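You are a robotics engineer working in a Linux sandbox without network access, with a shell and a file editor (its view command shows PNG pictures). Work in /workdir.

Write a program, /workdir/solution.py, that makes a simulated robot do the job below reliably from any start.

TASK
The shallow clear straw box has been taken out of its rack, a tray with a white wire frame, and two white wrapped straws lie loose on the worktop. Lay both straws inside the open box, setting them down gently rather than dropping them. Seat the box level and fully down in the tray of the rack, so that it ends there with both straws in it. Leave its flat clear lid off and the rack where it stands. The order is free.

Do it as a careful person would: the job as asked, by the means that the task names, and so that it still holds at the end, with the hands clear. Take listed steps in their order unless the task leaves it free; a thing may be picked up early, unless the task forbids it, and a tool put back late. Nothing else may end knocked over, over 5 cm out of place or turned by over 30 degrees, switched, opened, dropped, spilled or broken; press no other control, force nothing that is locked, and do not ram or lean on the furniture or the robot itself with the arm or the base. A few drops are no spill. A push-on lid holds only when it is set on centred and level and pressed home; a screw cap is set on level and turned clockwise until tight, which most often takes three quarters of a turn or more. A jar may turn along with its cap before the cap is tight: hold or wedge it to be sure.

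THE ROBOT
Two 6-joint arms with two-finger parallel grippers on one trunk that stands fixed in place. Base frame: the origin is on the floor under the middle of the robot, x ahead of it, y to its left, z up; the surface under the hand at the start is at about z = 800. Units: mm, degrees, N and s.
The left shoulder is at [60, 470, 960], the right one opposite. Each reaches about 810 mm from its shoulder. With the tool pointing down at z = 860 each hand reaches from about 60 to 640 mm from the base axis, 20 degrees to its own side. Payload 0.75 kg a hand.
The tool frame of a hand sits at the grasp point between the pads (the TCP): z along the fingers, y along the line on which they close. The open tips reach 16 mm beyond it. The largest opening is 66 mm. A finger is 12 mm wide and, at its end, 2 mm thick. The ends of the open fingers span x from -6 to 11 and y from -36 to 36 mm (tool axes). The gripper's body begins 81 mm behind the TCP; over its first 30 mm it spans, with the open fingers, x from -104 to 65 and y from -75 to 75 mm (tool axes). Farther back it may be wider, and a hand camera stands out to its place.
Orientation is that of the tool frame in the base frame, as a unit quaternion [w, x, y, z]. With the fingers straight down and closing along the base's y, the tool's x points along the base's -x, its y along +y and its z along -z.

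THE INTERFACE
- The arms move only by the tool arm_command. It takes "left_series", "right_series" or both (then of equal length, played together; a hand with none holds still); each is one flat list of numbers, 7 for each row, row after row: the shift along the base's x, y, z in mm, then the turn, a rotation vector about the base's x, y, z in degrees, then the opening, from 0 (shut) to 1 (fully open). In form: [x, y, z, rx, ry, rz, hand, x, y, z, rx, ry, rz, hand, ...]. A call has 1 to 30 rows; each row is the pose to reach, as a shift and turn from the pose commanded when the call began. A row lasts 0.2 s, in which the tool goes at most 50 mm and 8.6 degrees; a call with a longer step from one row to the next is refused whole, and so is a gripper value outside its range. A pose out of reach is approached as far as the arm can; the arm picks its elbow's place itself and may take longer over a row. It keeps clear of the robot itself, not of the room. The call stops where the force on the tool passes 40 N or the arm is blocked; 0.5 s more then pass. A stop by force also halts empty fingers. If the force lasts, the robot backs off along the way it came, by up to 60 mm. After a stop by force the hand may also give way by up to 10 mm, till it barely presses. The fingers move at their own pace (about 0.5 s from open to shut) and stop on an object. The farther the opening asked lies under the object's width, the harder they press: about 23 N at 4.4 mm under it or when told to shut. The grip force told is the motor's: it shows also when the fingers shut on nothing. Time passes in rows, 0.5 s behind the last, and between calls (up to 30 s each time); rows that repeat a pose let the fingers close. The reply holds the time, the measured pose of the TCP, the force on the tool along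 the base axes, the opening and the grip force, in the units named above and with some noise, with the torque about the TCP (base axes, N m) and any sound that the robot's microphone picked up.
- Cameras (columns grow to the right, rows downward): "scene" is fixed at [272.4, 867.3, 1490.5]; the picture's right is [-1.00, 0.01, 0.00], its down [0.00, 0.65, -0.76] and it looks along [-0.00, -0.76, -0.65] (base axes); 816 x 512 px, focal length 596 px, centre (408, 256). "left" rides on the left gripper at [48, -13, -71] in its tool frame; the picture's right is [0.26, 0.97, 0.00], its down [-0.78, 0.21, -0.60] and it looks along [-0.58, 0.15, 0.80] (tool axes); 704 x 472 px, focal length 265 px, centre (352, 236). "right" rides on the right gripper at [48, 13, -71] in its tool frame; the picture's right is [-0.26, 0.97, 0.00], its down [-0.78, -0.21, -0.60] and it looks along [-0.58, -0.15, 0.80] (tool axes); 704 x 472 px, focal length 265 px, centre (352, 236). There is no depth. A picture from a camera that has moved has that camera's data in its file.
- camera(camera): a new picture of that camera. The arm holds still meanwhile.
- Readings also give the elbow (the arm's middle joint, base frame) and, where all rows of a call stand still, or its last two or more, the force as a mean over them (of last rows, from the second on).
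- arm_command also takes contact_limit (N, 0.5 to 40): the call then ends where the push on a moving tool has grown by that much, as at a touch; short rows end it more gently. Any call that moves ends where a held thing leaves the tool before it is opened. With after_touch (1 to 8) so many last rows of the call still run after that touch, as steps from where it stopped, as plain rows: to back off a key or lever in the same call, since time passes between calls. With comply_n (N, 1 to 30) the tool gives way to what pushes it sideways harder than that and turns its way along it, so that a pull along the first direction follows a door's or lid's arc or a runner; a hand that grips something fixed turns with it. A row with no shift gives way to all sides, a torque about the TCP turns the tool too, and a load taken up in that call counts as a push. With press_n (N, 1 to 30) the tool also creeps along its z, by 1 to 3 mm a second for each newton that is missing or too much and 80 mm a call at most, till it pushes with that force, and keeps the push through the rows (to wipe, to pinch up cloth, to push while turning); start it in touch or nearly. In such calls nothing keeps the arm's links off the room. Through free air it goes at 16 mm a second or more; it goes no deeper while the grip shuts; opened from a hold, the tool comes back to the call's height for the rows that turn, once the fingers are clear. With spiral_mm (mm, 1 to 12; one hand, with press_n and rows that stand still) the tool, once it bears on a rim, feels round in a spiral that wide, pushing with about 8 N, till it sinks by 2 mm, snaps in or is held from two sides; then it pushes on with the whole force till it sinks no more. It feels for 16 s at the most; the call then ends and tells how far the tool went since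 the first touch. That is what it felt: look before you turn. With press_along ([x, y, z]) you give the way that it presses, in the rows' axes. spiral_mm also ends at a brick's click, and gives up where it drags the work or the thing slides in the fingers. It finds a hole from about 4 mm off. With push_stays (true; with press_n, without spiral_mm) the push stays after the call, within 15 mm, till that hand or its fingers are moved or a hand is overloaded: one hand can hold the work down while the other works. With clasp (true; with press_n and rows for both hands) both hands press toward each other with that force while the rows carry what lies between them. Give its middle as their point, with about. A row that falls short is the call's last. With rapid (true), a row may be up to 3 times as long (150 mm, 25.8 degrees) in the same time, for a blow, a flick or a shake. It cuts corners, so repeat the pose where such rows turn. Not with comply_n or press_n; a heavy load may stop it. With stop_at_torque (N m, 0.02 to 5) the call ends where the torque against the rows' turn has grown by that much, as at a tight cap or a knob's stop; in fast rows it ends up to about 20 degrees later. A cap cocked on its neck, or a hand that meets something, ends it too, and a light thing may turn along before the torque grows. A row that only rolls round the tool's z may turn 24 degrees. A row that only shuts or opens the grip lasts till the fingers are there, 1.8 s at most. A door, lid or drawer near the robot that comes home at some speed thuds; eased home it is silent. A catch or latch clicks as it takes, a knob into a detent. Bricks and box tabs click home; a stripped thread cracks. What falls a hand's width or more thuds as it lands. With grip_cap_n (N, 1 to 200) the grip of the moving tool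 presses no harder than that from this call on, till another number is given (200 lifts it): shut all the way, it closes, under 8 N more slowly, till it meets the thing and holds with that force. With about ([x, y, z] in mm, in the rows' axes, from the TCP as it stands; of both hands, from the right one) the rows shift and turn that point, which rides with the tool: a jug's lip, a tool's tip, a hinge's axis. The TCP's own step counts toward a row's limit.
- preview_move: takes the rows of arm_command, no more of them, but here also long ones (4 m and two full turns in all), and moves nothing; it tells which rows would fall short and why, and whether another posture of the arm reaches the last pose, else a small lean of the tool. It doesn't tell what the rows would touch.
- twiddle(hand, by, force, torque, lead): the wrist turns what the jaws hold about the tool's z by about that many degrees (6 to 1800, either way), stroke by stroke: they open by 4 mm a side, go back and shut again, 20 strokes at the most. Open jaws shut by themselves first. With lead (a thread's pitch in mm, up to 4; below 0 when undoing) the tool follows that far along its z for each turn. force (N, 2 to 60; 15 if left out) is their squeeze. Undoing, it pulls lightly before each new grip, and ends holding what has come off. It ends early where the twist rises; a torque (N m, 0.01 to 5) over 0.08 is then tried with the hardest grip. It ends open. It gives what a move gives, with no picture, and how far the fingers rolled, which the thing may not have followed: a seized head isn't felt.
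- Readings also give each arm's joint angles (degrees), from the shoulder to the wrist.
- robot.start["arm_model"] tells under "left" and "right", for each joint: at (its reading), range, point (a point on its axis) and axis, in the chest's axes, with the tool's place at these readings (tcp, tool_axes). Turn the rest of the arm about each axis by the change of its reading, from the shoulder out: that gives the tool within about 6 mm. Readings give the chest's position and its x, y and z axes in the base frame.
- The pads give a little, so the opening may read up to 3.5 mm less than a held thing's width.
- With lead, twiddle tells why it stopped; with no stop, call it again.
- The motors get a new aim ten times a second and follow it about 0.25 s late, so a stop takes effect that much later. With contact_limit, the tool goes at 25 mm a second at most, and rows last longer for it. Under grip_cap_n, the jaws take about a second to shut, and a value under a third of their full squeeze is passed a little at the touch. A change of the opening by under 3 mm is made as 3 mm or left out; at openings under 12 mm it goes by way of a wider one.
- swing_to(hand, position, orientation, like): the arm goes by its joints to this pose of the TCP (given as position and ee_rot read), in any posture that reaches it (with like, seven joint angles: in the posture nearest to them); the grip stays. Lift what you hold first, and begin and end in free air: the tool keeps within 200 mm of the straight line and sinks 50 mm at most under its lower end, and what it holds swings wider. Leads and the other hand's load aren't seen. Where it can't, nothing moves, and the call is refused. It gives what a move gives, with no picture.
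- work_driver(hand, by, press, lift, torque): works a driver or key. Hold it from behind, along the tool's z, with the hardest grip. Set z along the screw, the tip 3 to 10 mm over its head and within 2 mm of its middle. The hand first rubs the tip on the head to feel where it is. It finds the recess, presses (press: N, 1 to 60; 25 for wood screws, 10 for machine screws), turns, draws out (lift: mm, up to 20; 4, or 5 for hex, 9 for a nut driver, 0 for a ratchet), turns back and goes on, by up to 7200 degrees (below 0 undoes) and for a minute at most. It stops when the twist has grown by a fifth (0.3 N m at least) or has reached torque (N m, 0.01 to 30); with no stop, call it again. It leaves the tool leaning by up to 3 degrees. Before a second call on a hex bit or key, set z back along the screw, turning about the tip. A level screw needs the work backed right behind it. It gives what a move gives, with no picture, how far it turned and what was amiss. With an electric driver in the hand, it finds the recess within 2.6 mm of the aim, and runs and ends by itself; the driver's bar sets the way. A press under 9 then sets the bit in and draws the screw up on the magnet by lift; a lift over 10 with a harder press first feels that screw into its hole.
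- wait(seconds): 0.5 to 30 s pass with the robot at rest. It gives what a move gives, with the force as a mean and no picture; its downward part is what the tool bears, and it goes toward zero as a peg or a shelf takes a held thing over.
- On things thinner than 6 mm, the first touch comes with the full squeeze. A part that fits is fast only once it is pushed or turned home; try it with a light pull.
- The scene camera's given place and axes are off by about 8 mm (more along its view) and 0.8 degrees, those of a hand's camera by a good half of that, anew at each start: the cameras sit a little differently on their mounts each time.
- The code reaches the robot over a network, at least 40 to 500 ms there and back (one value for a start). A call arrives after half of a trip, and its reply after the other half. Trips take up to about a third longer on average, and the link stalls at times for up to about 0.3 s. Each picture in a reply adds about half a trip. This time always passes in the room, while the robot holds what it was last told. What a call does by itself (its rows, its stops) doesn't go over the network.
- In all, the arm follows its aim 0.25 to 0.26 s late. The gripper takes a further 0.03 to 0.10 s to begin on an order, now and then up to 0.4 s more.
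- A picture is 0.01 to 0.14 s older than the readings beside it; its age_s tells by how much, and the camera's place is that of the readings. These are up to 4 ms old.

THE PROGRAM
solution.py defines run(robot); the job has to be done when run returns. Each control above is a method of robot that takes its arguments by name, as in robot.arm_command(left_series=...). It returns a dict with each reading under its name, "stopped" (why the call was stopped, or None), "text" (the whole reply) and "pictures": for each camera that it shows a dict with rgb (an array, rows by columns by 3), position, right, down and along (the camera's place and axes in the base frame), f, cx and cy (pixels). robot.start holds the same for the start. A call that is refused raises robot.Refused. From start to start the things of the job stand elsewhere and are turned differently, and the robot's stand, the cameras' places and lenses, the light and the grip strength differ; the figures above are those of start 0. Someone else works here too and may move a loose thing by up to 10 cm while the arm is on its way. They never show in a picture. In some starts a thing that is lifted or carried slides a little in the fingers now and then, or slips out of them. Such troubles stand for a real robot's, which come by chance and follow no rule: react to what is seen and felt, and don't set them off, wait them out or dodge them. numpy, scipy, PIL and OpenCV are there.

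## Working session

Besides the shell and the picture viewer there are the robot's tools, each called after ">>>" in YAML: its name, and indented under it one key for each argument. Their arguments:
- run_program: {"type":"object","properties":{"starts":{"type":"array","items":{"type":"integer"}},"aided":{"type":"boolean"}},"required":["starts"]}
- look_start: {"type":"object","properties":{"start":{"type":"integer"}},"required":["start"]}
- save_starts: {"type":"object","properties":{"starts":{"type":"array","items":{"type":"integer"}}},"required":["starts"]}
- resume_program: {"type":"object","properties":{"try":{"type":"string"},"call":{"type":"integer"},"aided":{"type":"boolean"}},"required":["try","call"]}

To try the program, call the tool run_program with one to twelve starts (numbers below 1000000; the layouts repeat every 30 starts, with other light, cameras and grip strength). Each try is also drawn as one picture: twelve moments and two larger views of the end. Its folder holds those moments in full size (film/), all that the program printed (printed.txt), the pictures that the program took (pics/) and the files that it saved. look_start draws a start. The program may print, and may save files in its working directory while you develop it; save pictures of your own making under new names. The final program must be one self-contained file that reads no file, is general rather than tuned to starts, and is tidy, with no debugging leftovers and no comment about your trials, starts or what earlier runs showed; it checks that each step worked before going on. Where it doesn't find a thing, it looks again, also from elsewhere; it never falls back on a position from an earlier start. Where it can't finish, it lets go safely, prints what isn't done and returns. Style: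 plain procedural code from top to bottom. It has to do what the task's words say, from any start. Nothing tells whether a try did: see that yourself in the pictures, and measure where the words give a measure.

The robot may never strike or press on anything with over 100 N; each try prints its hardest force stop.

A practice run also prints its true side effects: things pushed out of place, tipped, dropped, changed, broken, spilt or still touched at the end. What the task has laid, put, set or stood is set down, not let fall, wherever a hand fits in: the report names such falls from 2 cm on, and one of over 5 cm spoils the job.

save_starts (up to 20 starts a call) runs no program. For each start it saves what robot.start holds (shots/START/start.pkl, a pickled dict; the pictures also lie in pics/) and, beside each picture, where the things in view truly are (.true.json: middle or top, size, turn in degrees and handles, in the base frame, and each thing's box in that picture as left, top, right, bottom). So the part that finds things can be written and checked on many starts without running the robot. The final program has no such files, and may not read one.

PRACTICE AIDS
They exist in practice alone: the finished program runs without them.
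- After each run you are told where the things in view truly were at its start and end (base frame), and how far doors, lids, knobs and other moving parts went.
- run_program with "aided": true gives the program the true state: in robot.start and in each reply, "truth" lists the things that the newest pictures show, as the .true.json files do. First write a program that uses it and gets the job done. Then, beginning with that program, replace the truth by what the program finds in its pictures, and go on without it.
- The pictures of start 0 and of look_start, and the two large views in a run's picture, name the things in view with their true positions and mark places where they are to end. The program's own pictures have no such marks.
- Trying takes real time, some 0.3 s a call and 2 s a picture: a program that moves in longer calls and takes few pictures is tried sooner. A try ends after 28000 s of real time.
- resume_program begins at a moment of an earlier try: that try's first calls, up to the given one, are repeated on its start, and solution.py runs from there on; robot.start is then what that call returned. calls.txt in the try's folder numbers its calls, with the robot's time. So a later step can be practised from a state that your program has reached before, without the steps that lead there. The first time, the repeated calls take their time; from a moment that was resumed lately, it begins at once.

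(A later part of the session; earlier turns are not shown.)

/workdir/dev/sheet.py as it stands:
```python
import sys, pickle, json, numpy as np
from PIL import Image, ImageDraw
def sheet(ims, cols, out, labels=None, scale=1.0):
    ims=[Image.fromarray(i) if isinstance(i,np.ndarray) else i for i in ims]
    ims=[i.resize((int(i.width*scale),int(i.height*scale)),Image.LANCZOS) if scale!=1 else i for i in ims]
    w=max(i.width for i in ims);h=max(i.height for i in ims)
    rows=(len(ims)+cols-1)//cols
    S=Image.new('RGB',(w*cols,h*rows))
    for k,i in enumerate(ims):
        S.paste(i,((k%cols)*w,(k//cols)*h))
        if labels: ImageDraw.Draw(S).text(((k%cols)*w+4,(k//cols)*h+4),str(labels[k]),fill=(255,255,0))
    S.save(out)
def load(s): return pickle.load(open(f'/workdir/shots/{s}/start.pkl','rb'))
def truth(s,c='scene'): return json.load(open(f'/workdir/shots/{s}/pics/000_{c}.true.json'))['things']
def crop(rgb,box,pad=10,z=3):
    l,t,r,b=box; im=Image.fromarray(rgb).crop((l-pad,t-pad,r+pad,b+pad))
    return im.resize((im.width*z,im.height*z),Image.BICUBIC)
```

View /workdir/dev/v.png

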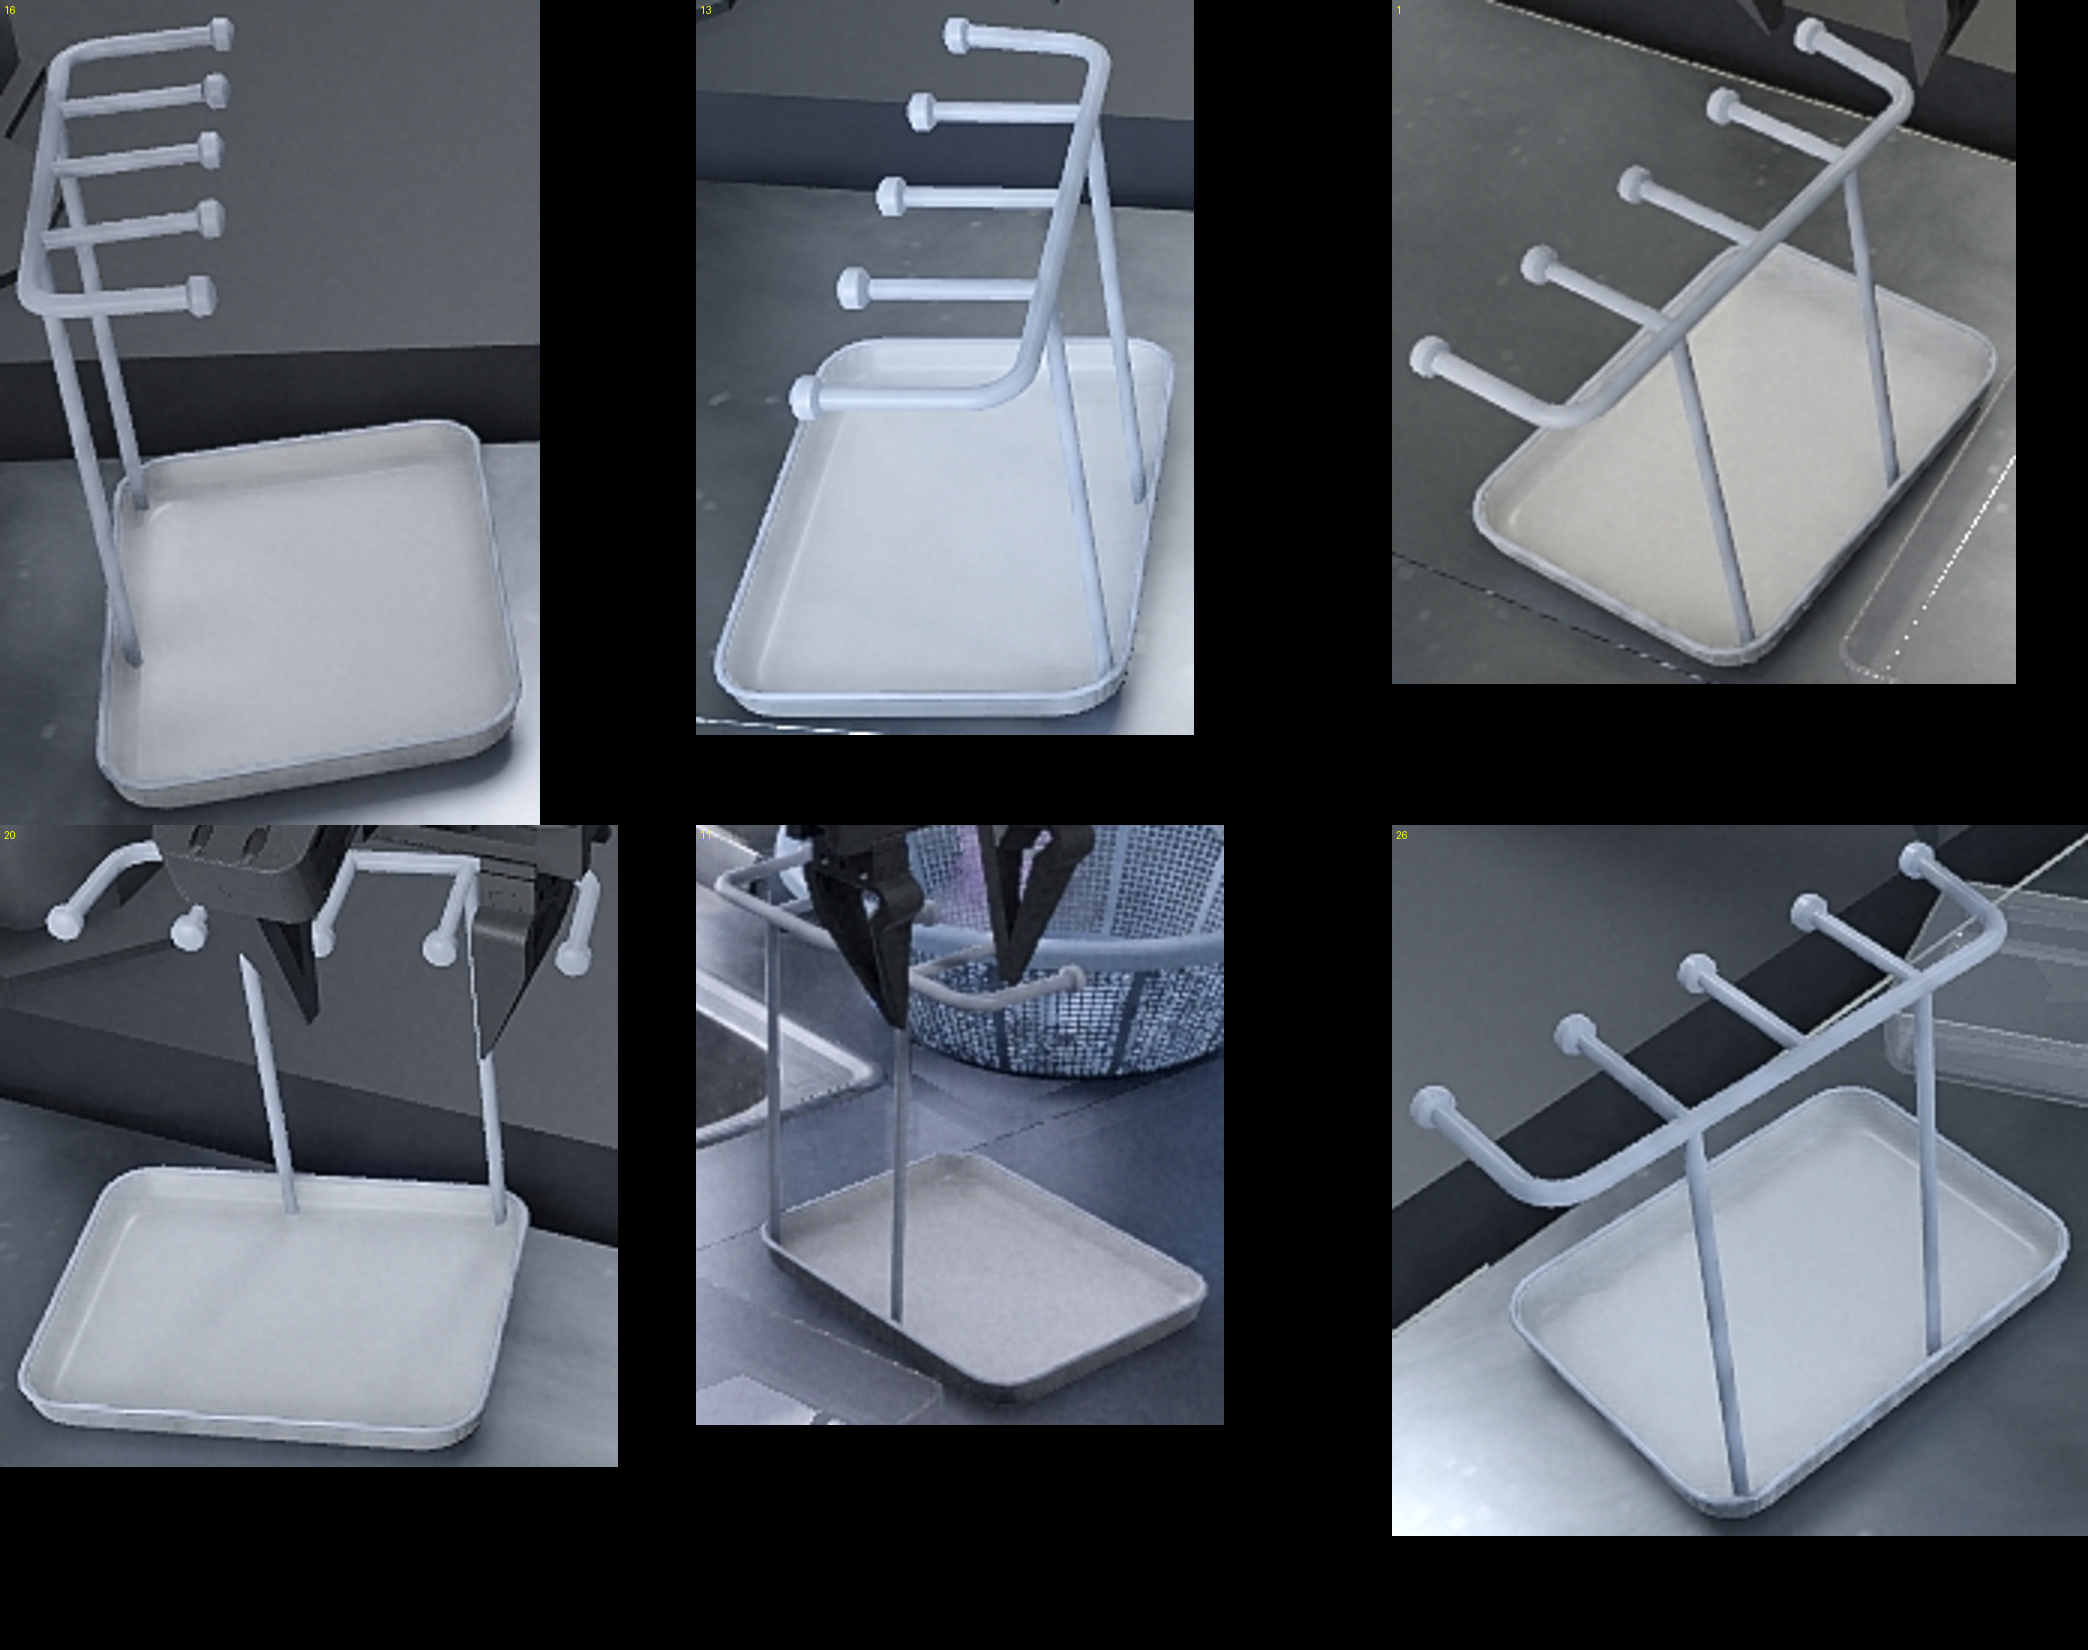

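```bash
cd /workdir; cat >> dev/sheet.py <<'E'
def proj(p,P):
    d=np.asarray(P,float)-p['position']; z=d@p['along']
    return np.stack([p['cx']+p['f']*(d@p['right'])/z,p['cy']+p['f']*(d@p['down'])/z],-1)
def ray(p,u,v): return p['along']+p['right']*(u-p['cx'])/p['f']+p['down']*(v-p['cy'])/p['f']
def Rz(a):
    a=np.radians(a);c,s=np.cos(a),np.sin(a);return np.array([[c,-s,0],[s,c,0],[0,0,1.]])
def rackpose(t):
    x=[x for x in t if x['name']=='cup rack' and 'top' in x][0]; return np.array([x['top'][0],x['top'][1],800.]),x['yaw']
E
python3 - <<'E'
import sys; sys.path.insert(0,'dev')
from sheet import *
tiles={16:(0,0),13:(696,0),1:(1392,0),20:(0,825),11:(696,825),26:(1392,825)}
obs={16:[(222,34),(215,90),(210,149),(207,217),(202,295),(142,508),(137,663)],
13:[(805,398),(853,288),(890,196),(922,111),(957,35),None,(1138,500)],
1:[(1428,356),(1538,265),(1634,185),(1722,105),(1810,36),None,None],
20:[(573,958),(440,947),(318,940),(188,932),(65,922),(499,1221),(292,1212)],
26:[(1432,1106),(1574,1032),(1696,972),(1807,912),(1915,860),None,None]}
for k in range(7):
    A=np.zeros((3,3));b=np.zeros(3);L=[]
    for s,o in obs.items():
        if o[k] is None: continue
        d=load(s);t=truth(s);p=d['pictures']['scene']
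        bx=[x['box'] for x in t if x['name']=='cup rack' and 'box' in x][0]
        u=(o[k][0]-tiles[s][0])/3+bx[0]-6; v=(o[k][1]-tiles[s][1])/3+bx[1]-6
        c,yaw=rackpose(t);R=Rz(yaw)
        r=R.T@ray(p,u,v);r/=np.linalg.norm(r);o0=R.T@(p['position']-c)
        M=np.eye(3)-np.outer(r,r);A+=M;b+=M@o0;L.append((M,o0))
    X=np.linalg.solve(A,b);print(k,X.round(1),[round(np.linalg.norm(M@(X-o)),1) for M,o in L])
ims=[]
for s in range(12):
    d=load(s)
    ims+= [d['pictures']['left']['rgb']]
sheet(ims[:6],3,'dev/v.png',None,0.9)
E
```

```text
0 [ -0.3 136.3 201.4] [np.float64(11.2), np.float64(6.5), np.float64(4.7), np.float64(13.8), np.float64(5.8)]
1 [ -3.2  84.  201.9] [np.float64(10.6), np.float64(6.5), np.float64(5.5), np.float64(13.2), np.float64(6.9)]
2 [ -5.3  34.8 201.6] [np.float64(10.0), np.float64(7.3), np.float64(6.0), np.float64(13.2), np.float64(7.6)]
3 [ -6.1 -16.7 201.8] [np.float64(9.4), np.float64(7.2), np.float64(6.0), np.float64(12.2), np.float64(7.5)]
4 [ -9.1 -68.1 201.4] [np.float64(9.7), np.float64(7.5), np.float64(7.1), np.float64(12.5), np.float64(8.3)]
5 [-67.   91.1  -1.7] [np.float64(11.7), np.float64(11.7)]
6 [-61.5 -13.6   4.4] [np.float64(11.3), np.float64(7.4), np.float64(13.5)]
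```

View /workdir/dev/v.png

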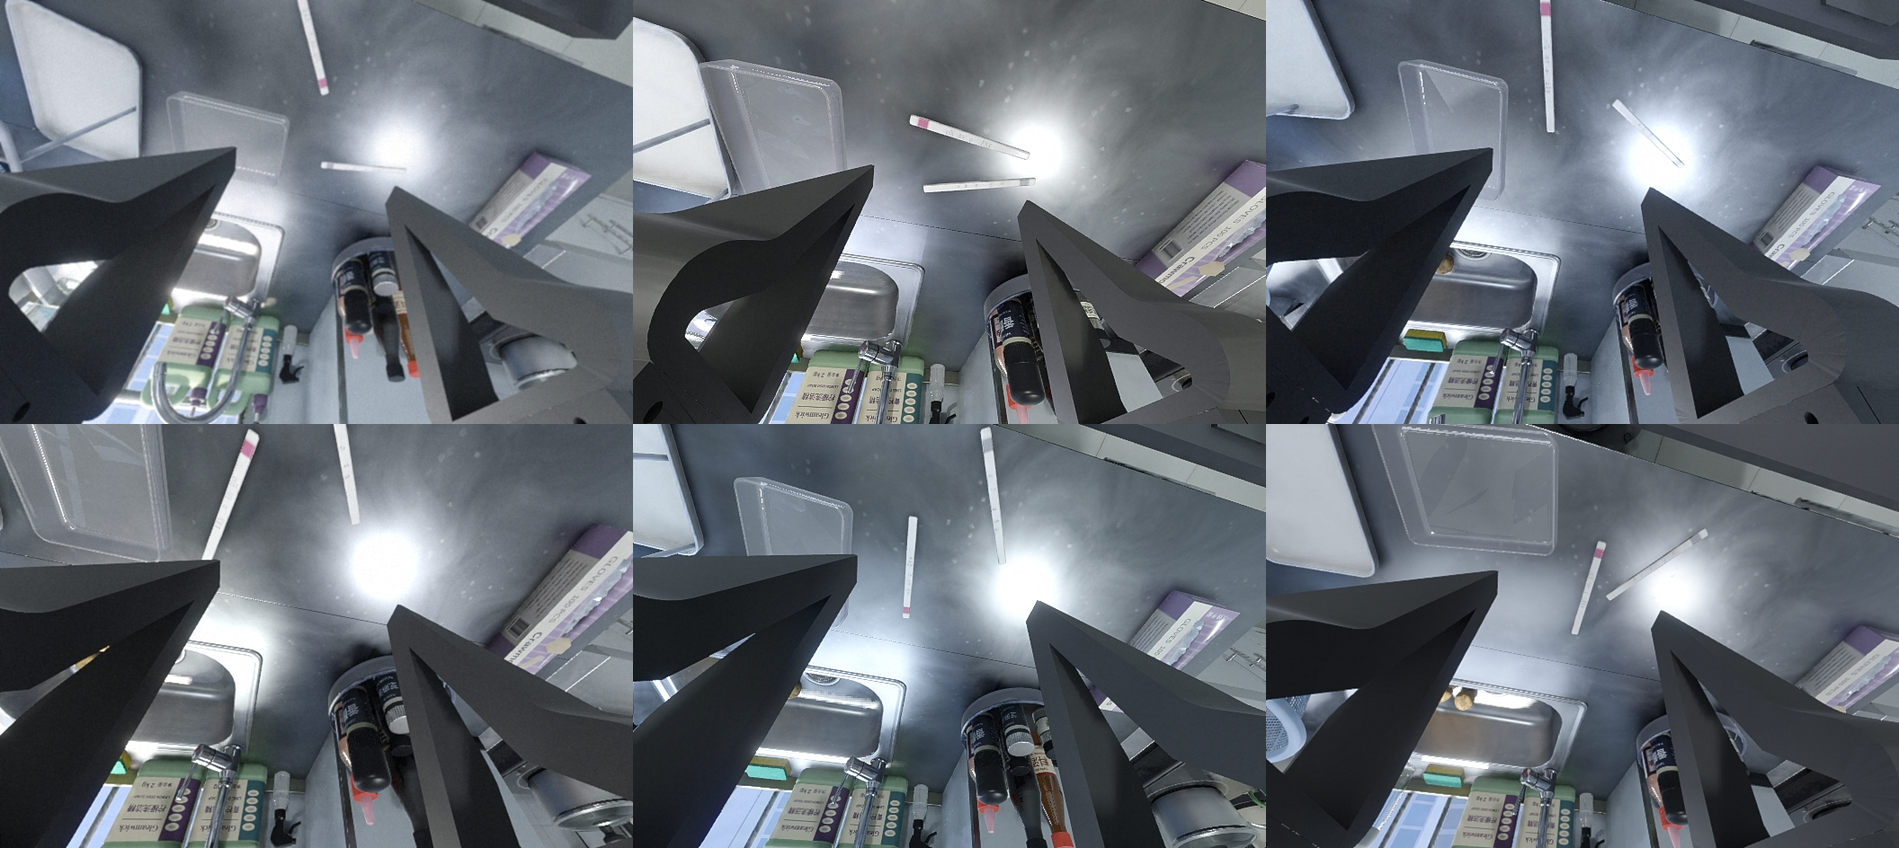

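```bash
cd /workdir; cat > dev/explore_lib.py <<'E'
import numpy as np, pickle, time
from scipy.spatial.transform import Rotation as Rot
LOG=[]
S={}
def keep(r,tag=''):
    S['r']=r
    LOG.append((tag,{k:v for k,v in r.items()}))
    return r
def pose(h):
    r=S['r'];q=r[h+'_ee_rot']
    return np.array(r[h+'_position'],float),Rot.from_quat([q[1],q[2],q[3],q[0]]).as_matrix()
def down(yaw=0,pitch=0):
    return (Rot.from_euler('z',yaw,degrees=True)*Rot.from_euler('y',180+pitch,degrees=True)).as_matrix()
def move(robot,h,p,R,op,step=40,tag='',hold=0,**kw):
    p0,R0=pose(h)
    d=np.array(p,float)-p0; w=Rot.from_matrix(R@R0.T).as_rotvec(degrees=True)
    n=int(max(1,np.ceil(np.linalg.norm(d)/step),np.ceil(np.linalg.norm(w)/8)))
    rows=[]
    for i in list(range(1,n+1))+[n]*hold: rows+=[*(d*i/n),*(w*i/n),op]
    t=time.time()
    r=keep(robot.arm_command(**{h+'_series':[float(x) for x in rows]},**kw),tag)
    p1,R1=pose(h)
    print(tag,h,'d',d.round(1),'n',n,'err',(p1-p).round(1),Rot.from_matrix(R1@R.T).as_rotvec(degrees=True).round(1),'F',r[h+'_ft_force'],'op',r[h+'_opening'],r[h+'_grasp_force'],'stop',r['stopped'],'clk',r['clock'],'pics',list(r.get('pictures',{})),'rt %.1f'%(time.time()-t))
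    return r
def shot(robot,c,tag=''):
    t=time.time()
    r=keep(robot.camera(camera=c),tag or 'shot')
    return r
def dump():
    out=[]
    for tag,r in LOG:
        r=dict(r); r['pictures']={c:{k:p[k] for k in p} for c,p in (r.get('pictures') or {}).items()}
        out.append((tag,r))
    pickle.dump(out,open('log.pkl','wb'))
def things(name):
    return [t for t in S['truth'] if t['name']==name]
E
cat > dev/ex1.py <<'E'
def run(robot):
    keep(robot.start,'start')
    tr=robot.start['truth']; print(type(tr), str(tr)[:600])
    S['truth']=tr if isinstance(tr,list) else tr['things']
    b=np.array(things('clear straw box')[0]['centre']); b[2]=800
    rk=np.array([t for t in things('cup rack') if 'top' in t][0]['top']); rk[2]=800
    pr,Rr=pose('right')
    r=move(robot,'right',[200,-350,1100],down(),1,tag='park')
    print(r['text'])
    for (dx,dy,h,yaw,op) in [(-30,40,240,0,1),(-30,40,240,0,1),(-30,40,240,0,0),(-30,40,240,0,.5),(-30,60,180,0,1),(-30,60,120,0,1),(-40,60,120,-45,1),(0,60,120,-90,1),(0,90,180,-90,1),(-60,100,180,-45,1),(-100,60,180,0,1),(0,120,180,-135,1)]:
        r=move(robot,'left',b+[dx,dy,h],down(yaw),op,tag='look',hold=2 if op<1 else 0)
        if 'left' not in r.get('pictures',{}): r=shot(robot,'left')
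    print(r['text'])
    shot(robot,'scene')
    for d in (5,-5,2,-2,1,1,1,1):
        p,R=pose('left'); move(robot,'left',p+[d,d,d],R,1,tag='small')
    move(robot,'left',[250,350,1100],down(),1,tag='park')
    for (dx,dy,h,yaw,op) in [(-60,-30,270,0,1),(-60,-30,270,0,0),(-60,-30,270,0,.5),(-30,-90,270,45,1),(-140,0,270,0,1),(-60,-120,270,90,1)]:
        r=move(robot,'right',rk+[dx,dy,h],down(yaw),op,tag='look',hold=2 if op<1 else 0)
        if 'right' not in r.get('pictures',{}): r=shot(robot,'right')
    shot(robot,'scene')
    dump()
E
cat dev/explore_lib.py dev/ex1.py > solution.py
```

```text
(no output)
```

>>> run_program:
  starts: [7]
  aided: true

```text
start 7: the program crashed; ended at 4 s after 3 calls; force stops 0; side effects: none; picture: runs/004_start7/film.png
truly, at the start (base frame, mm): wrapped straw middle [434.0, 146.0, 803.0], turned 90.0 degrees; clear straw box middle [400.0, 40.0, 820.0], turned -90.0 degrees; wrapped straw middle [317.0, 299.0, 803.0], turned -167.0 degrees; cup rack top [361.0, -114.0, 804.0], turned 91.0 degrees; cup rack middle [339.0, -114.0, 904.0], turned 91.0 degrees
truly, at the end (base frame, mm): wrapped straw middle [434.0, 146.0, 803.0], turned 90.0 degrees; clear straw box middle [400.0, 40.0, 820.0], turned -90.0 degrees; wrapped straw middle [317.0, 299.0, 803.0], turned -167.0 degrees; cup rack top [361.0, -114.0, 804.0], turned 91.0 degrees; cup rack middle [339.0, -114.0, 904.0], turned 91.0 degrees; straw box lid middle [330.0, -550.0, 802.0], turned -90.0 degrees; bottle cap middle [616.0, 441.0, 917.0], turned -30.0 degrees
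<class 'list'> [{'name': 'wrapped straw', 'centre': [434.0, 146.0, 803.0], 'size': [12.0, 158.0, 6.0], 'yaw': 90.0, 'tilt': 0, 'foot_top_z': [800.0, 806.0]}, {'name': 'clear straw box', 'centre': [400.0, 40.0, 820.0], 'size': [120.0, 178.0, 40.0], 'yaw': -90.0, 'tilt': 0, 'foot_top_z': [800.0, 840.0]}, {'name': 'wrapped straw', 'centre': [317.0, 299.0, 803.0], 'size': [12.0, 158.0, 6.0], 'yaw': -167.0, 'tilt': 0, 'foot_top_z': [800.0, 806.0]}, {'name': 'cup rack', 'top': [361.0, -114.0, 804.0], 'size': [142.0, 188.0], 'yaw': 91.0}, {'name': 'cup rack', 'centre': [339.0, -114.0, 904.0], 'size': [154.0, 244.0,
park right d [-146.2 -277.4   75. ] n 9 err [2.3 4.  8.4] [ 0.6 -0.3 -0.1] F [6.7, 6.5, 5.2] op 66.1 0.1 stop None clk 2.4 pics [] rt 1.9
clock: 2.4
left_position: [293.4, 198.1, 1129.1]
left_ee_rot: [-0.004, 0.001, 1.0, 0.003]
left_ft_force: [1.1, -1.8, 2.6]
left_wrist_torque: [0.12, 0.07, -0.02]
left_opening: 66.1
left_grasp_force: 0.0
left_joint angles: [49.3, 1.8, 0.0, 74.5, 0.1, 104.3, 49.2]
left_elbow: [105.1, 418.1, 1258.1]
right_position: [202.3, -346.0, 1108.4]
right_ee_rot: [0.003, 0.001, 1.0, 0.005]
right_ft_force: [6.7, 6.5, 5.2]
right_wrist_torque: [0.35, -0.22, -0.03]
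right_opening: 66.1
right_grasp_force: 0.1
right_joint angles: [40.8, -31.7, 0.0, 109.8, 0.3, 101.3, 41.0]
right_elbow: [-21.2, -540.0, 1247.0]
right joints allow a turn about the tool's z of: [130.0, -210.0]
chest position: [-0.1, 0.1, 959.9]
chest axes: [[1.0, 0.0, 0.0], [0.0, 1.0, 0.0], [0.0, 0.0, 1.0]]
look left d [  76.6 -118.1  -89.1] n 5 err [-4.2  4.4 -0.4] [ 0.1  0.1 -0.1] F [-13.1, 17.2, -8.3] op 66.1 0.1 stop None clk 4.0 pics [] rt 1.2
Traceback (most recent call last):
  File "solution.py", line 47, in run
    r=move(robot,'left',b+[dx,dy,h],down(yaw),op,tag='look',hold=2 if op<1 else 0)
  File "solution.py", line 15, in move
    p0,R0=pose(h)
          ~~~~^^^
  File "solution.py", line 10, in pose
    r=S['r'];q=r[h+'_ee_rot']
               ~^^^^^^^^^^^^^
KeyError: 'left_ee_rot'
```

```bash
cd /workdir; python3 - <<'E'
s=open('dev/explore_lib.py').read()
s=s.replace("""    S['r']=r
    LOG.append((tag,{k:v for k,v in r.items()}))""","""    if 'left_ee_rot' in r: S['r']=r
    LOG.append((tag,{**{k:v for k,v in S['r'].items() if k!='pictures'},**r}))""")
open('dev/explore_lib.py','w').write(s)
s=open('dev/ex1.py').read()
s=s.replace("print(type(tr), str(tr)[:600])","pass")
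s=s.replace("    print(r['text'])\n    shot","    print(r['text'], list(r))\n    shot").replace("tag='park')\n    print(r['text'])","tag='park')")
open('dev/ex1.py','w').write(s)
E
cat dev/explore_lib.py dev/ex1.py > solution.py
```

```text
(no output)
```

>>> run_program:
  starts: [7]
  aided: true

```text
start 7: the program ran to its end; ended at 44 s after 48 calls; force stops 0; side effects: none; picture: runs/005_start7/film.png
truly, at the start (base frame, mm): wrapped straw middle [434.0, 146.0, 803.0], turned 90.0 degrees; clear straw box middle [400.0, 40.0, 820.0], turned -90.0 degrees; wrapped straw middle [317.0, 299.0, 803.0], turned -167.0 degrees; cup rack top [361.0, -114.0, 804.0], turned 91.0 degrees; cup rack middle [339.0, -114.0, 904.0], turned 91.0 degrees
truly, at the end (base frame, mm): wrapped straw middle [434.0, 146.0, 803.0], turned 90.0 degrees; clear straw box middle [400.0, 40.0, 820.0], turned -90.0 degrees; wrapped straw middle [317.0, 299.0, 803.0], turned -167.0 degrees; cup rack top [361.0, -114.0, 804.0], turned 91.0 degrees; cup rack middle [339.0, -114.0, 904.0], turned 91.0 degrees; straw box lid middle [330.0, -550.0, 802.0], turned -90.0 degrees; bottle cap middle [616.0, 441.0, 917.0], turned -30.0 degrees; sesame oil bottle middle [616.0, 441.0, 870.0], turned -30.0 degrees; bottle cap middle [671.0, 399.0, 954.0], turned -20.0 degrees
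[] rt 0.9
look left d [-62.2  11.3  19.1] n 6 err [ 0.8 -2.2  8.1] [ 2.2 -1.4  0.1] F [13.6, -15.8, 2.7] op 66.1 0.1 stop None clk 16.4 pics [] rt 1.6
look left d [-40.8 -37.8  -8.1] n 6 err [0.  3.9 8.1] [ 1.1 -1.6 -0.1] F [-2.2, 3.4, -1.9] op 66.1 0.1 stop None clk 18.3 pics [] rt 1.6
look left d [100.   56.1  -8.1] n 17 err [-3.4 -2.4  4.2] [1.1 2.2 0.5] F [-14.6, 12.3, -6.6] op 66.1 0.1 stop None clk 22.4 pics [] rt 3.2
taken ['stopped', 'text', 'taken', 'truth', 'pictures']
small left d [5. 5. 5.] n 1 err [-0.2 -0.3 -0.9] [ 0.1  0.2 -0.1] F [-13.8, 12.5, -6.2] op 66.1 0.0 stop None clk 23.4 pics [] rt 0.7
small left d [-5. -5. -5.] n 1 err [3.5 0.8 4.9] [-0.3 -0.4  0. ] F [0.3, -0.5, 6.0] op 66.1 0.1 stop None clk 24.2 pics [] rt 0.7
small left d [2. 2. 2.] n 1 err [-1.6 -1.6 -2.4] [ 0.1  0.  -0. ] F [-9.3, 7.4, -2.3] op 66.1 0.0 stop None clk 25.0 pics [] rt 0.6
small left d [-2. -2. -2.] n 1 err [1.5 2.1 1. ] [0. 0. 0.] F [3.8, -2.0, 7.1] op 66.1 0.1 stop None clk 25.8 pics [] rt 0.6
small left d [1. 1. 1.] n 1 err [-1.1 -0.9 -1.3] [0. 0. 0.] F [-2.2, 0.8, 3.0] op 66.1 0.1 stop None clk 26.5 pics [] rt 0.6
small left d [1. 1. 1.] n 1 err [-0.4 -0.6 -1.1] [0. 0. 0.] F [-8.9, 7.9, -2.0] op 66.1 0.1 stop None clk 27.3 pics [] rt 0.6
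small left d [1. 1. 1.] n 1 err [-0.3  0.5 -1.1] [0.2 0.2 0.1] F [-15.3, 13.5, -5.7] op 66.1 0.0 stop None clk 28.1 pics [] rt 0.7
small left d [1. 1. 1.] n 1 err [-0.5  0.1 -0.7] [ 0.1  0.  -0. ] F [-13.2, 11.4, -5.6] op 66.1 0.0 stop None clk 29.0 pics [] rt 0.8
park left d [-151.5  188.3  113.4] n 17 err [ 7.3 -2.7  2. ] [ 1.6  0.7 -0.9] F [9.7, -7.0, 6.9] op 66.1 0.1 stop None clk 33.0 pics [] rt 3.1
look right d [100.8 205.5 -38.3] n 6 err [-2.2 -4.2 -1.2] [0.1 0.  0.6] F [-7.5, -11.3, -7.6] op 66.1 0.0 stop None clk 34.7 pics [] rt 1.5
look right d [2.2 4.2 1.2] n 1 err [ 1.7  1.5 -0.4] [0.1 0.  0. ] F [-8.6, -11.7, -7.8] op 0.0 22.5 stop None clk 36.0 pics [] rt 1.0
look right d [-1.7 -1.5  0.4] n 1 err [ 1.7  1.6 -0.5] [0. 0. 0.] F [2.6, 1.6, 3.1] op 33.1 0.0 stop None clk 37.3 pics [] rt 1.1
look right d [ 28.3 -61.6   0.5] n 6 err [ 0.6  3.4 -7.9] [-1.   1.1 -0.4] F [10.7, 12.8, 6.8] op 66.1 0.1 stop None clk 39.2 pics [] rt 1.5
look right d [-110.6   86.6    7.9] n 6 err [-1.7 -4.1  8.2] [-0.3 -1.5  0.3] F [-5.3, -14.7, -7.5] op 66.1 0.1 stop None clk 41.0 pics [] rt 1.5
look right d [  81.7 -115.9   -8.2] n 12 err [ 2.1  3.9 -6.3] [-0.6  1.8 -0.4] F [9.9, 10.8, 4.0] op 66.1 0.2 stop None clk 44.2 pics [] rt 2.6
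```

```bash
cd /workdir; ls runs/005_start7 runs/005_start7/pics | head -80; head -12 runs/005_start7/printed.txt | cut -c1-200; python3 - <<'E'
import sys; sys.path.insert(0,'dev')
from sheet import *
L=pickle.load(open('runs/005_start7/log.pkl','rb'))
ims=[r['pictures']['left']['rgb'] for t,r in L[1:] if 'left' in r['pictures']]
sheet(ims,3,'dev/v.png',list(range(len(ims))),0.9)
print([ (k,v) for k,v in L[3][1].items() if k in('text','taken')], L[3][1]['pictures']['left'].keys())
E
```

```text
runs/005_start7:
calls.txt
film
film.png
log.pkl
pics
printed.txt
solution.py

runs/005_start7/pics:
000_left.json
000_left.png
000_right.json
000_right.png
000_scene.json
000_scene.png
003_left.json
003_left.png
005_left.json
005_left.png
008_left.json
008_left.png
010_left.json
010_left.png
012_left.json
012_left.png
014_left.json
014_left.png
017_left.json
017_left.png
019_left.json
019_left.png
021_left.json
021_left.png
023_left.json
023_left.png
026_left.json
026_left.png
029_left.json
029_left.png
030_scene.json
030_scene.png
043_right.json
043_right.png
045_right.json
045_right.png
047_right.json
047_right.png
049_right.json
049_right.png
052_right.json
052_right.png
054_right.json
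054_right.png
055_scene.json
055_scene.png
park right d [-146.2 -277.4   75. ] n 9 err [2.3 4.  8.4] [ 0.6 -0.3 -0.1] F [6.7, 6.5, 5.2] op 66.1 0.1 stop None clk 2.4 pics [] rt 1.9
look left d [  76.6 -118.1  -89.1] n 5 err [-4.5  4.5 -0.3] [ 0.1  0.1 -0.1] F [-13.2, 17.2, -8.3] op 66.1 0.1 stop None clk 4.0 pics [] rt 1.3
look left d [ 4.5 -4.5  0.3] n 1 err [ 0.8 -2.8  0.1] [-0.3 -0.3 -0.1] F [-16.5, 20.7, -10.5] op 66.1 0.0 stop None clk 4.8 pics [] rt 0.6
look left d [-0.8  2.8 -0.1] n 1 err [ 2.  -1.5 -0.1] [-0.2 -0.1  0.1] F [-2.5, 2.4, 0.6] op 0.0 23.0 stop None clk 6.2 pics [] rt 1.0
look left d [-2.   1.5  0.1] n 1 err [ 0.6  0.4 -1.7] [0.5 0.5 0.2] F [7.6, -8.8, 7.3] op 33.1 0.1 stop None clk 7.4 pics [] rt 1.0
look left d [ -0.6  19.6 -58.3] n 2 err [ -1.8  -0.9 -12.2] [1.5 1.1 0.2] F [15.4, -19.2, 2.3] op 66.1 0.0 stop None clk 8.5 pics [] rt 0.8
look left d [  1.8   0.9 -47.8] n 2 err [-0.9  2.4  3.8] [-0.3 -0.5 -0.3] F [11.5, -14.8, 1.3] op 66.1 0.0 stop None clk 9.6 pics [] rt 0.9
look left d [-9.1 -2.4 -3.8] n 6 err [2.4 1.2 1.1] [-0.9  1.5  0.3] F [1.7, -2.4, -3.5] op 66.1 0.1 stop None clk 11.5 pics [] rt 1.5
look left d [37.6 -1.2 -1.1] n 6 err [-2.2 -0.4  9. ] [-1.4  0.7 -0.2] F [-14.2, 16.2, -3.7] op 66.1 0.1 stop None clk 13.4 pics [] rt 1.5
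look left d [ 2.2 30.4 51. ] n 2 err [  2.2  -1.3 -19.1] [ 1.5  1.8 -0.3] F [-1.3, 1.1, -8.5] op 66.1 0.0 stop None clk 14.5 pics [] rt 0.9
look left d [-62.2  11.3  19.1] n 6 err [ 0.8 -2.2  8.1] [ 2.2 -1.4  0.1] F [13.6, -15.8, 2.7] op 66.1 0.1 stop None clk 16.4 pics [] rt 1.6
look left d [-40.8 -37.8  -8.1] n 6 err [0.  3.9 8.1] [ 1.1 -1.6 -0.1] F [-2.2, 3.4, -1.9] op 66.1 0.1 stop None clk 18.3 pics [] rt 1.6
[('text', 'taken'), ('taken', '')] dict_keys(['position', 'right', 'down', 'along', 'f', 'cx', 'cy', 'age_s', 'rgb'])
```

View /workdir/dev/v.png

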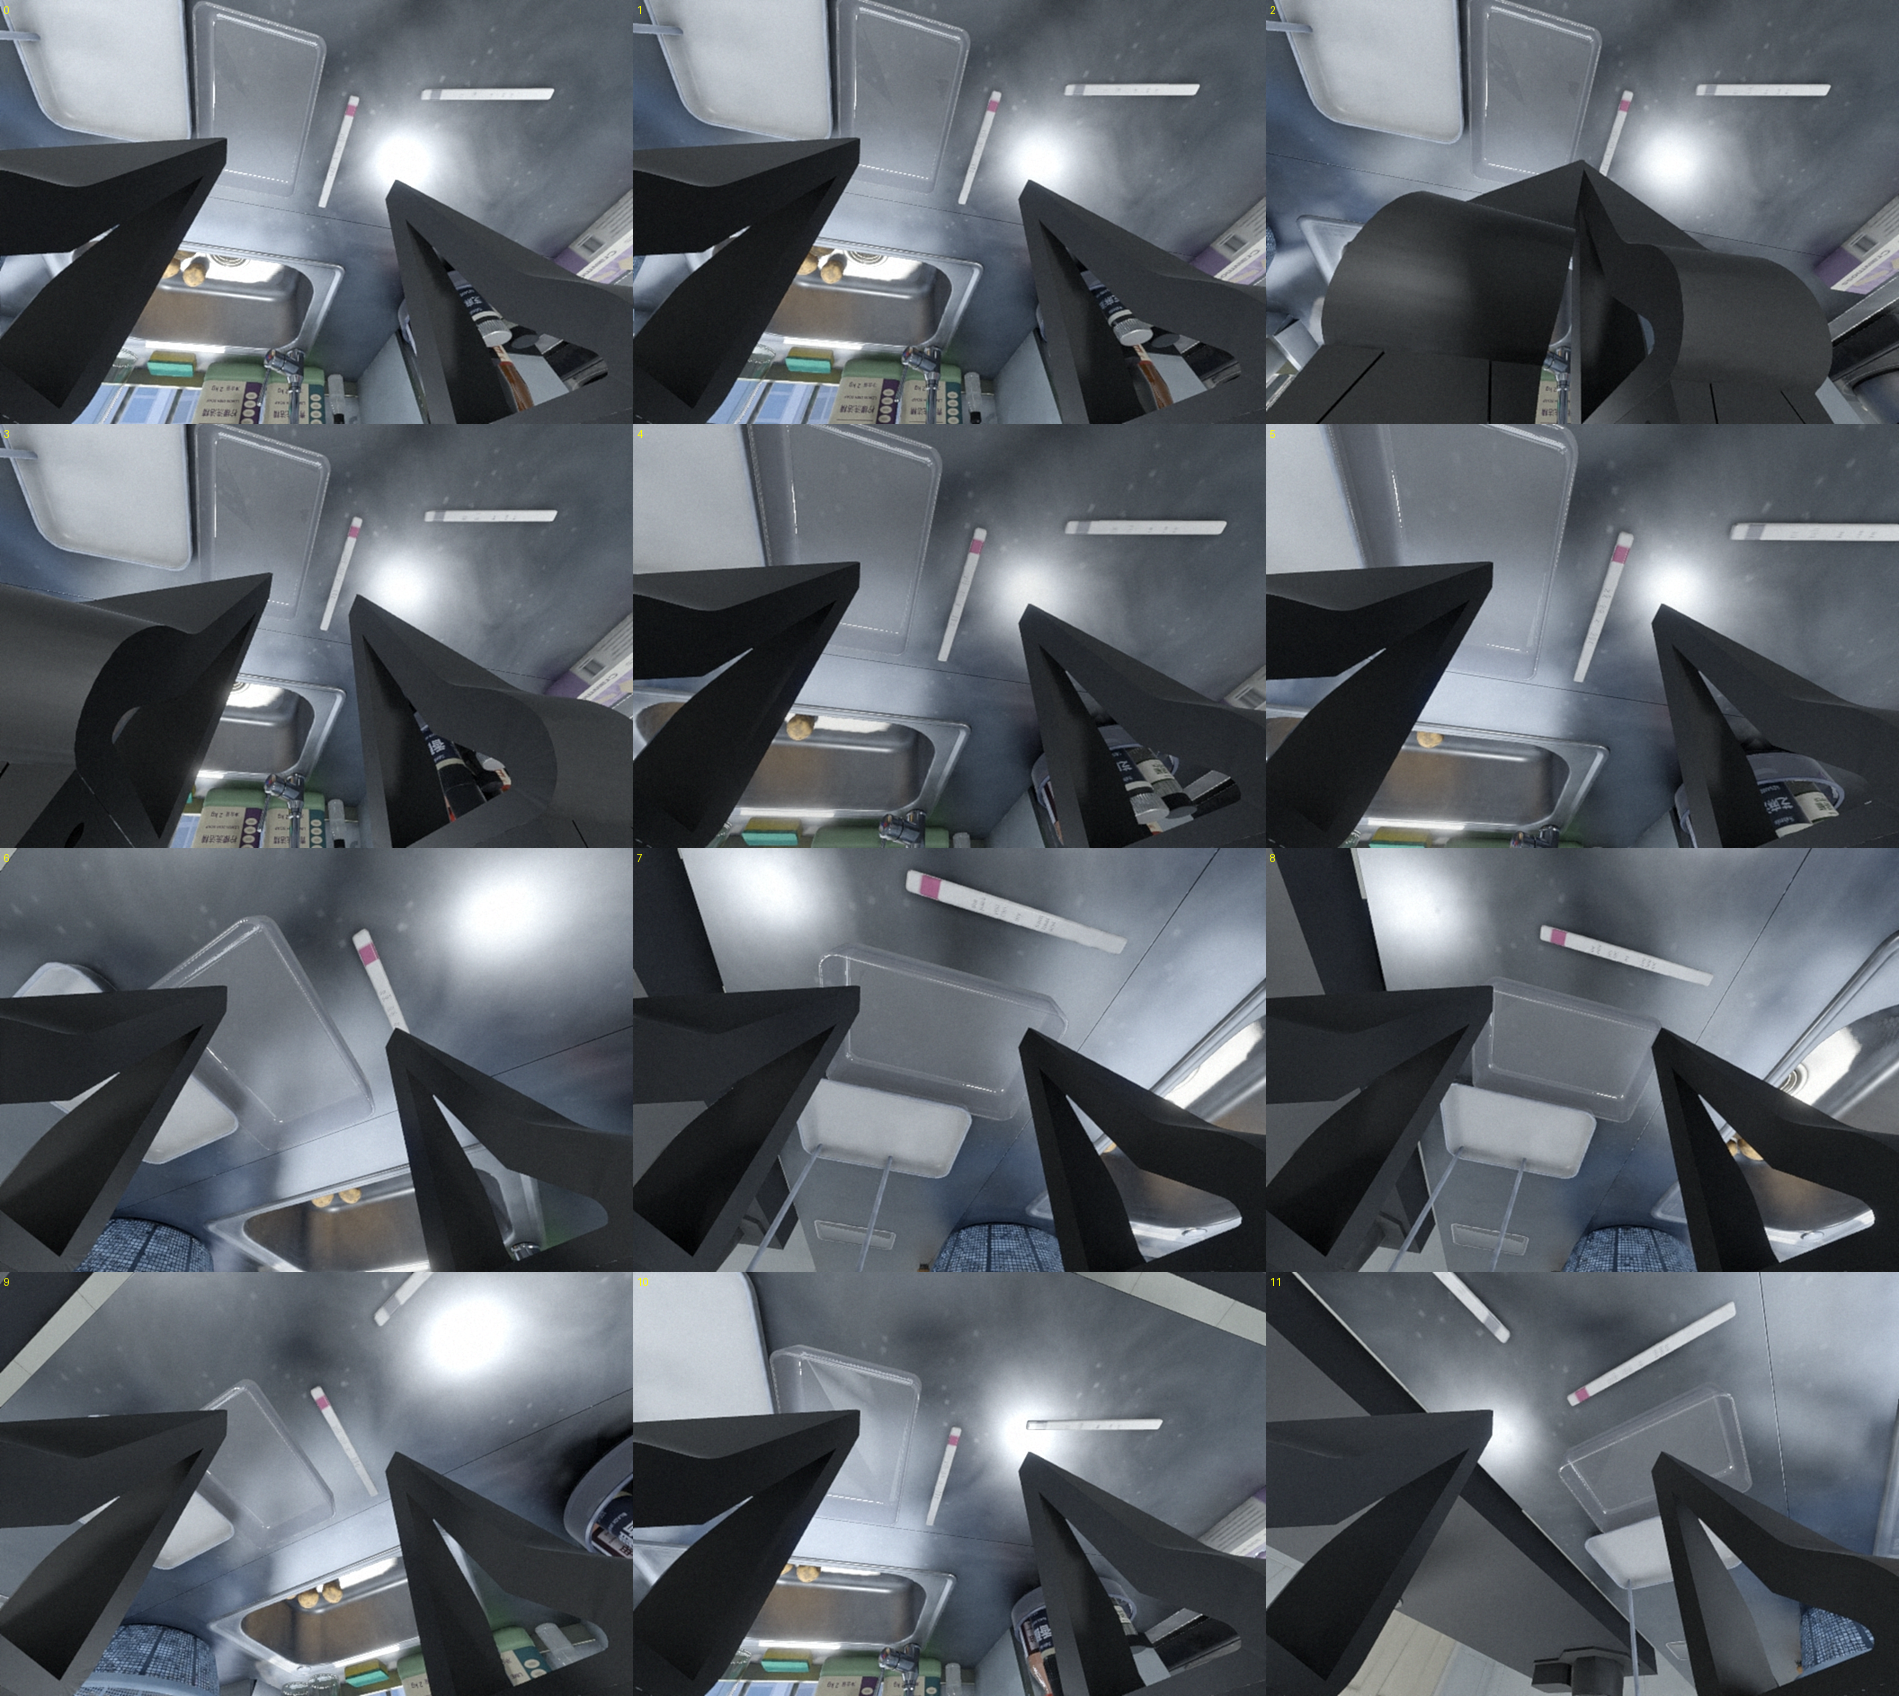

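```bash
cd /workdir; python3 - <<'E'
import sys; sys.path.insert(0,'dev')
from sheet import *
L=pickle.load(open('runs/005_start7/log.pkl','rb'))
ims=[r['pictures']['right']['rgb'] for t,r in L[1:] if 'right' in r['pictures']]
l=[r['pictures']['left']['rgb'] for t,r in L[1:] if 'left' in r['pictures']]
ims+= [crop(l[11],(310,120,545,277),0,3),crop(l[10],(130,70,365,290),0,2),crop(load(8)['pictures']['scene']['rgb'],(330,245,490,365),0,4)]
sheet(ims,3,'dev/v.png',list(range(len(ims))),0.9)
E
```

```text
(no output)
```

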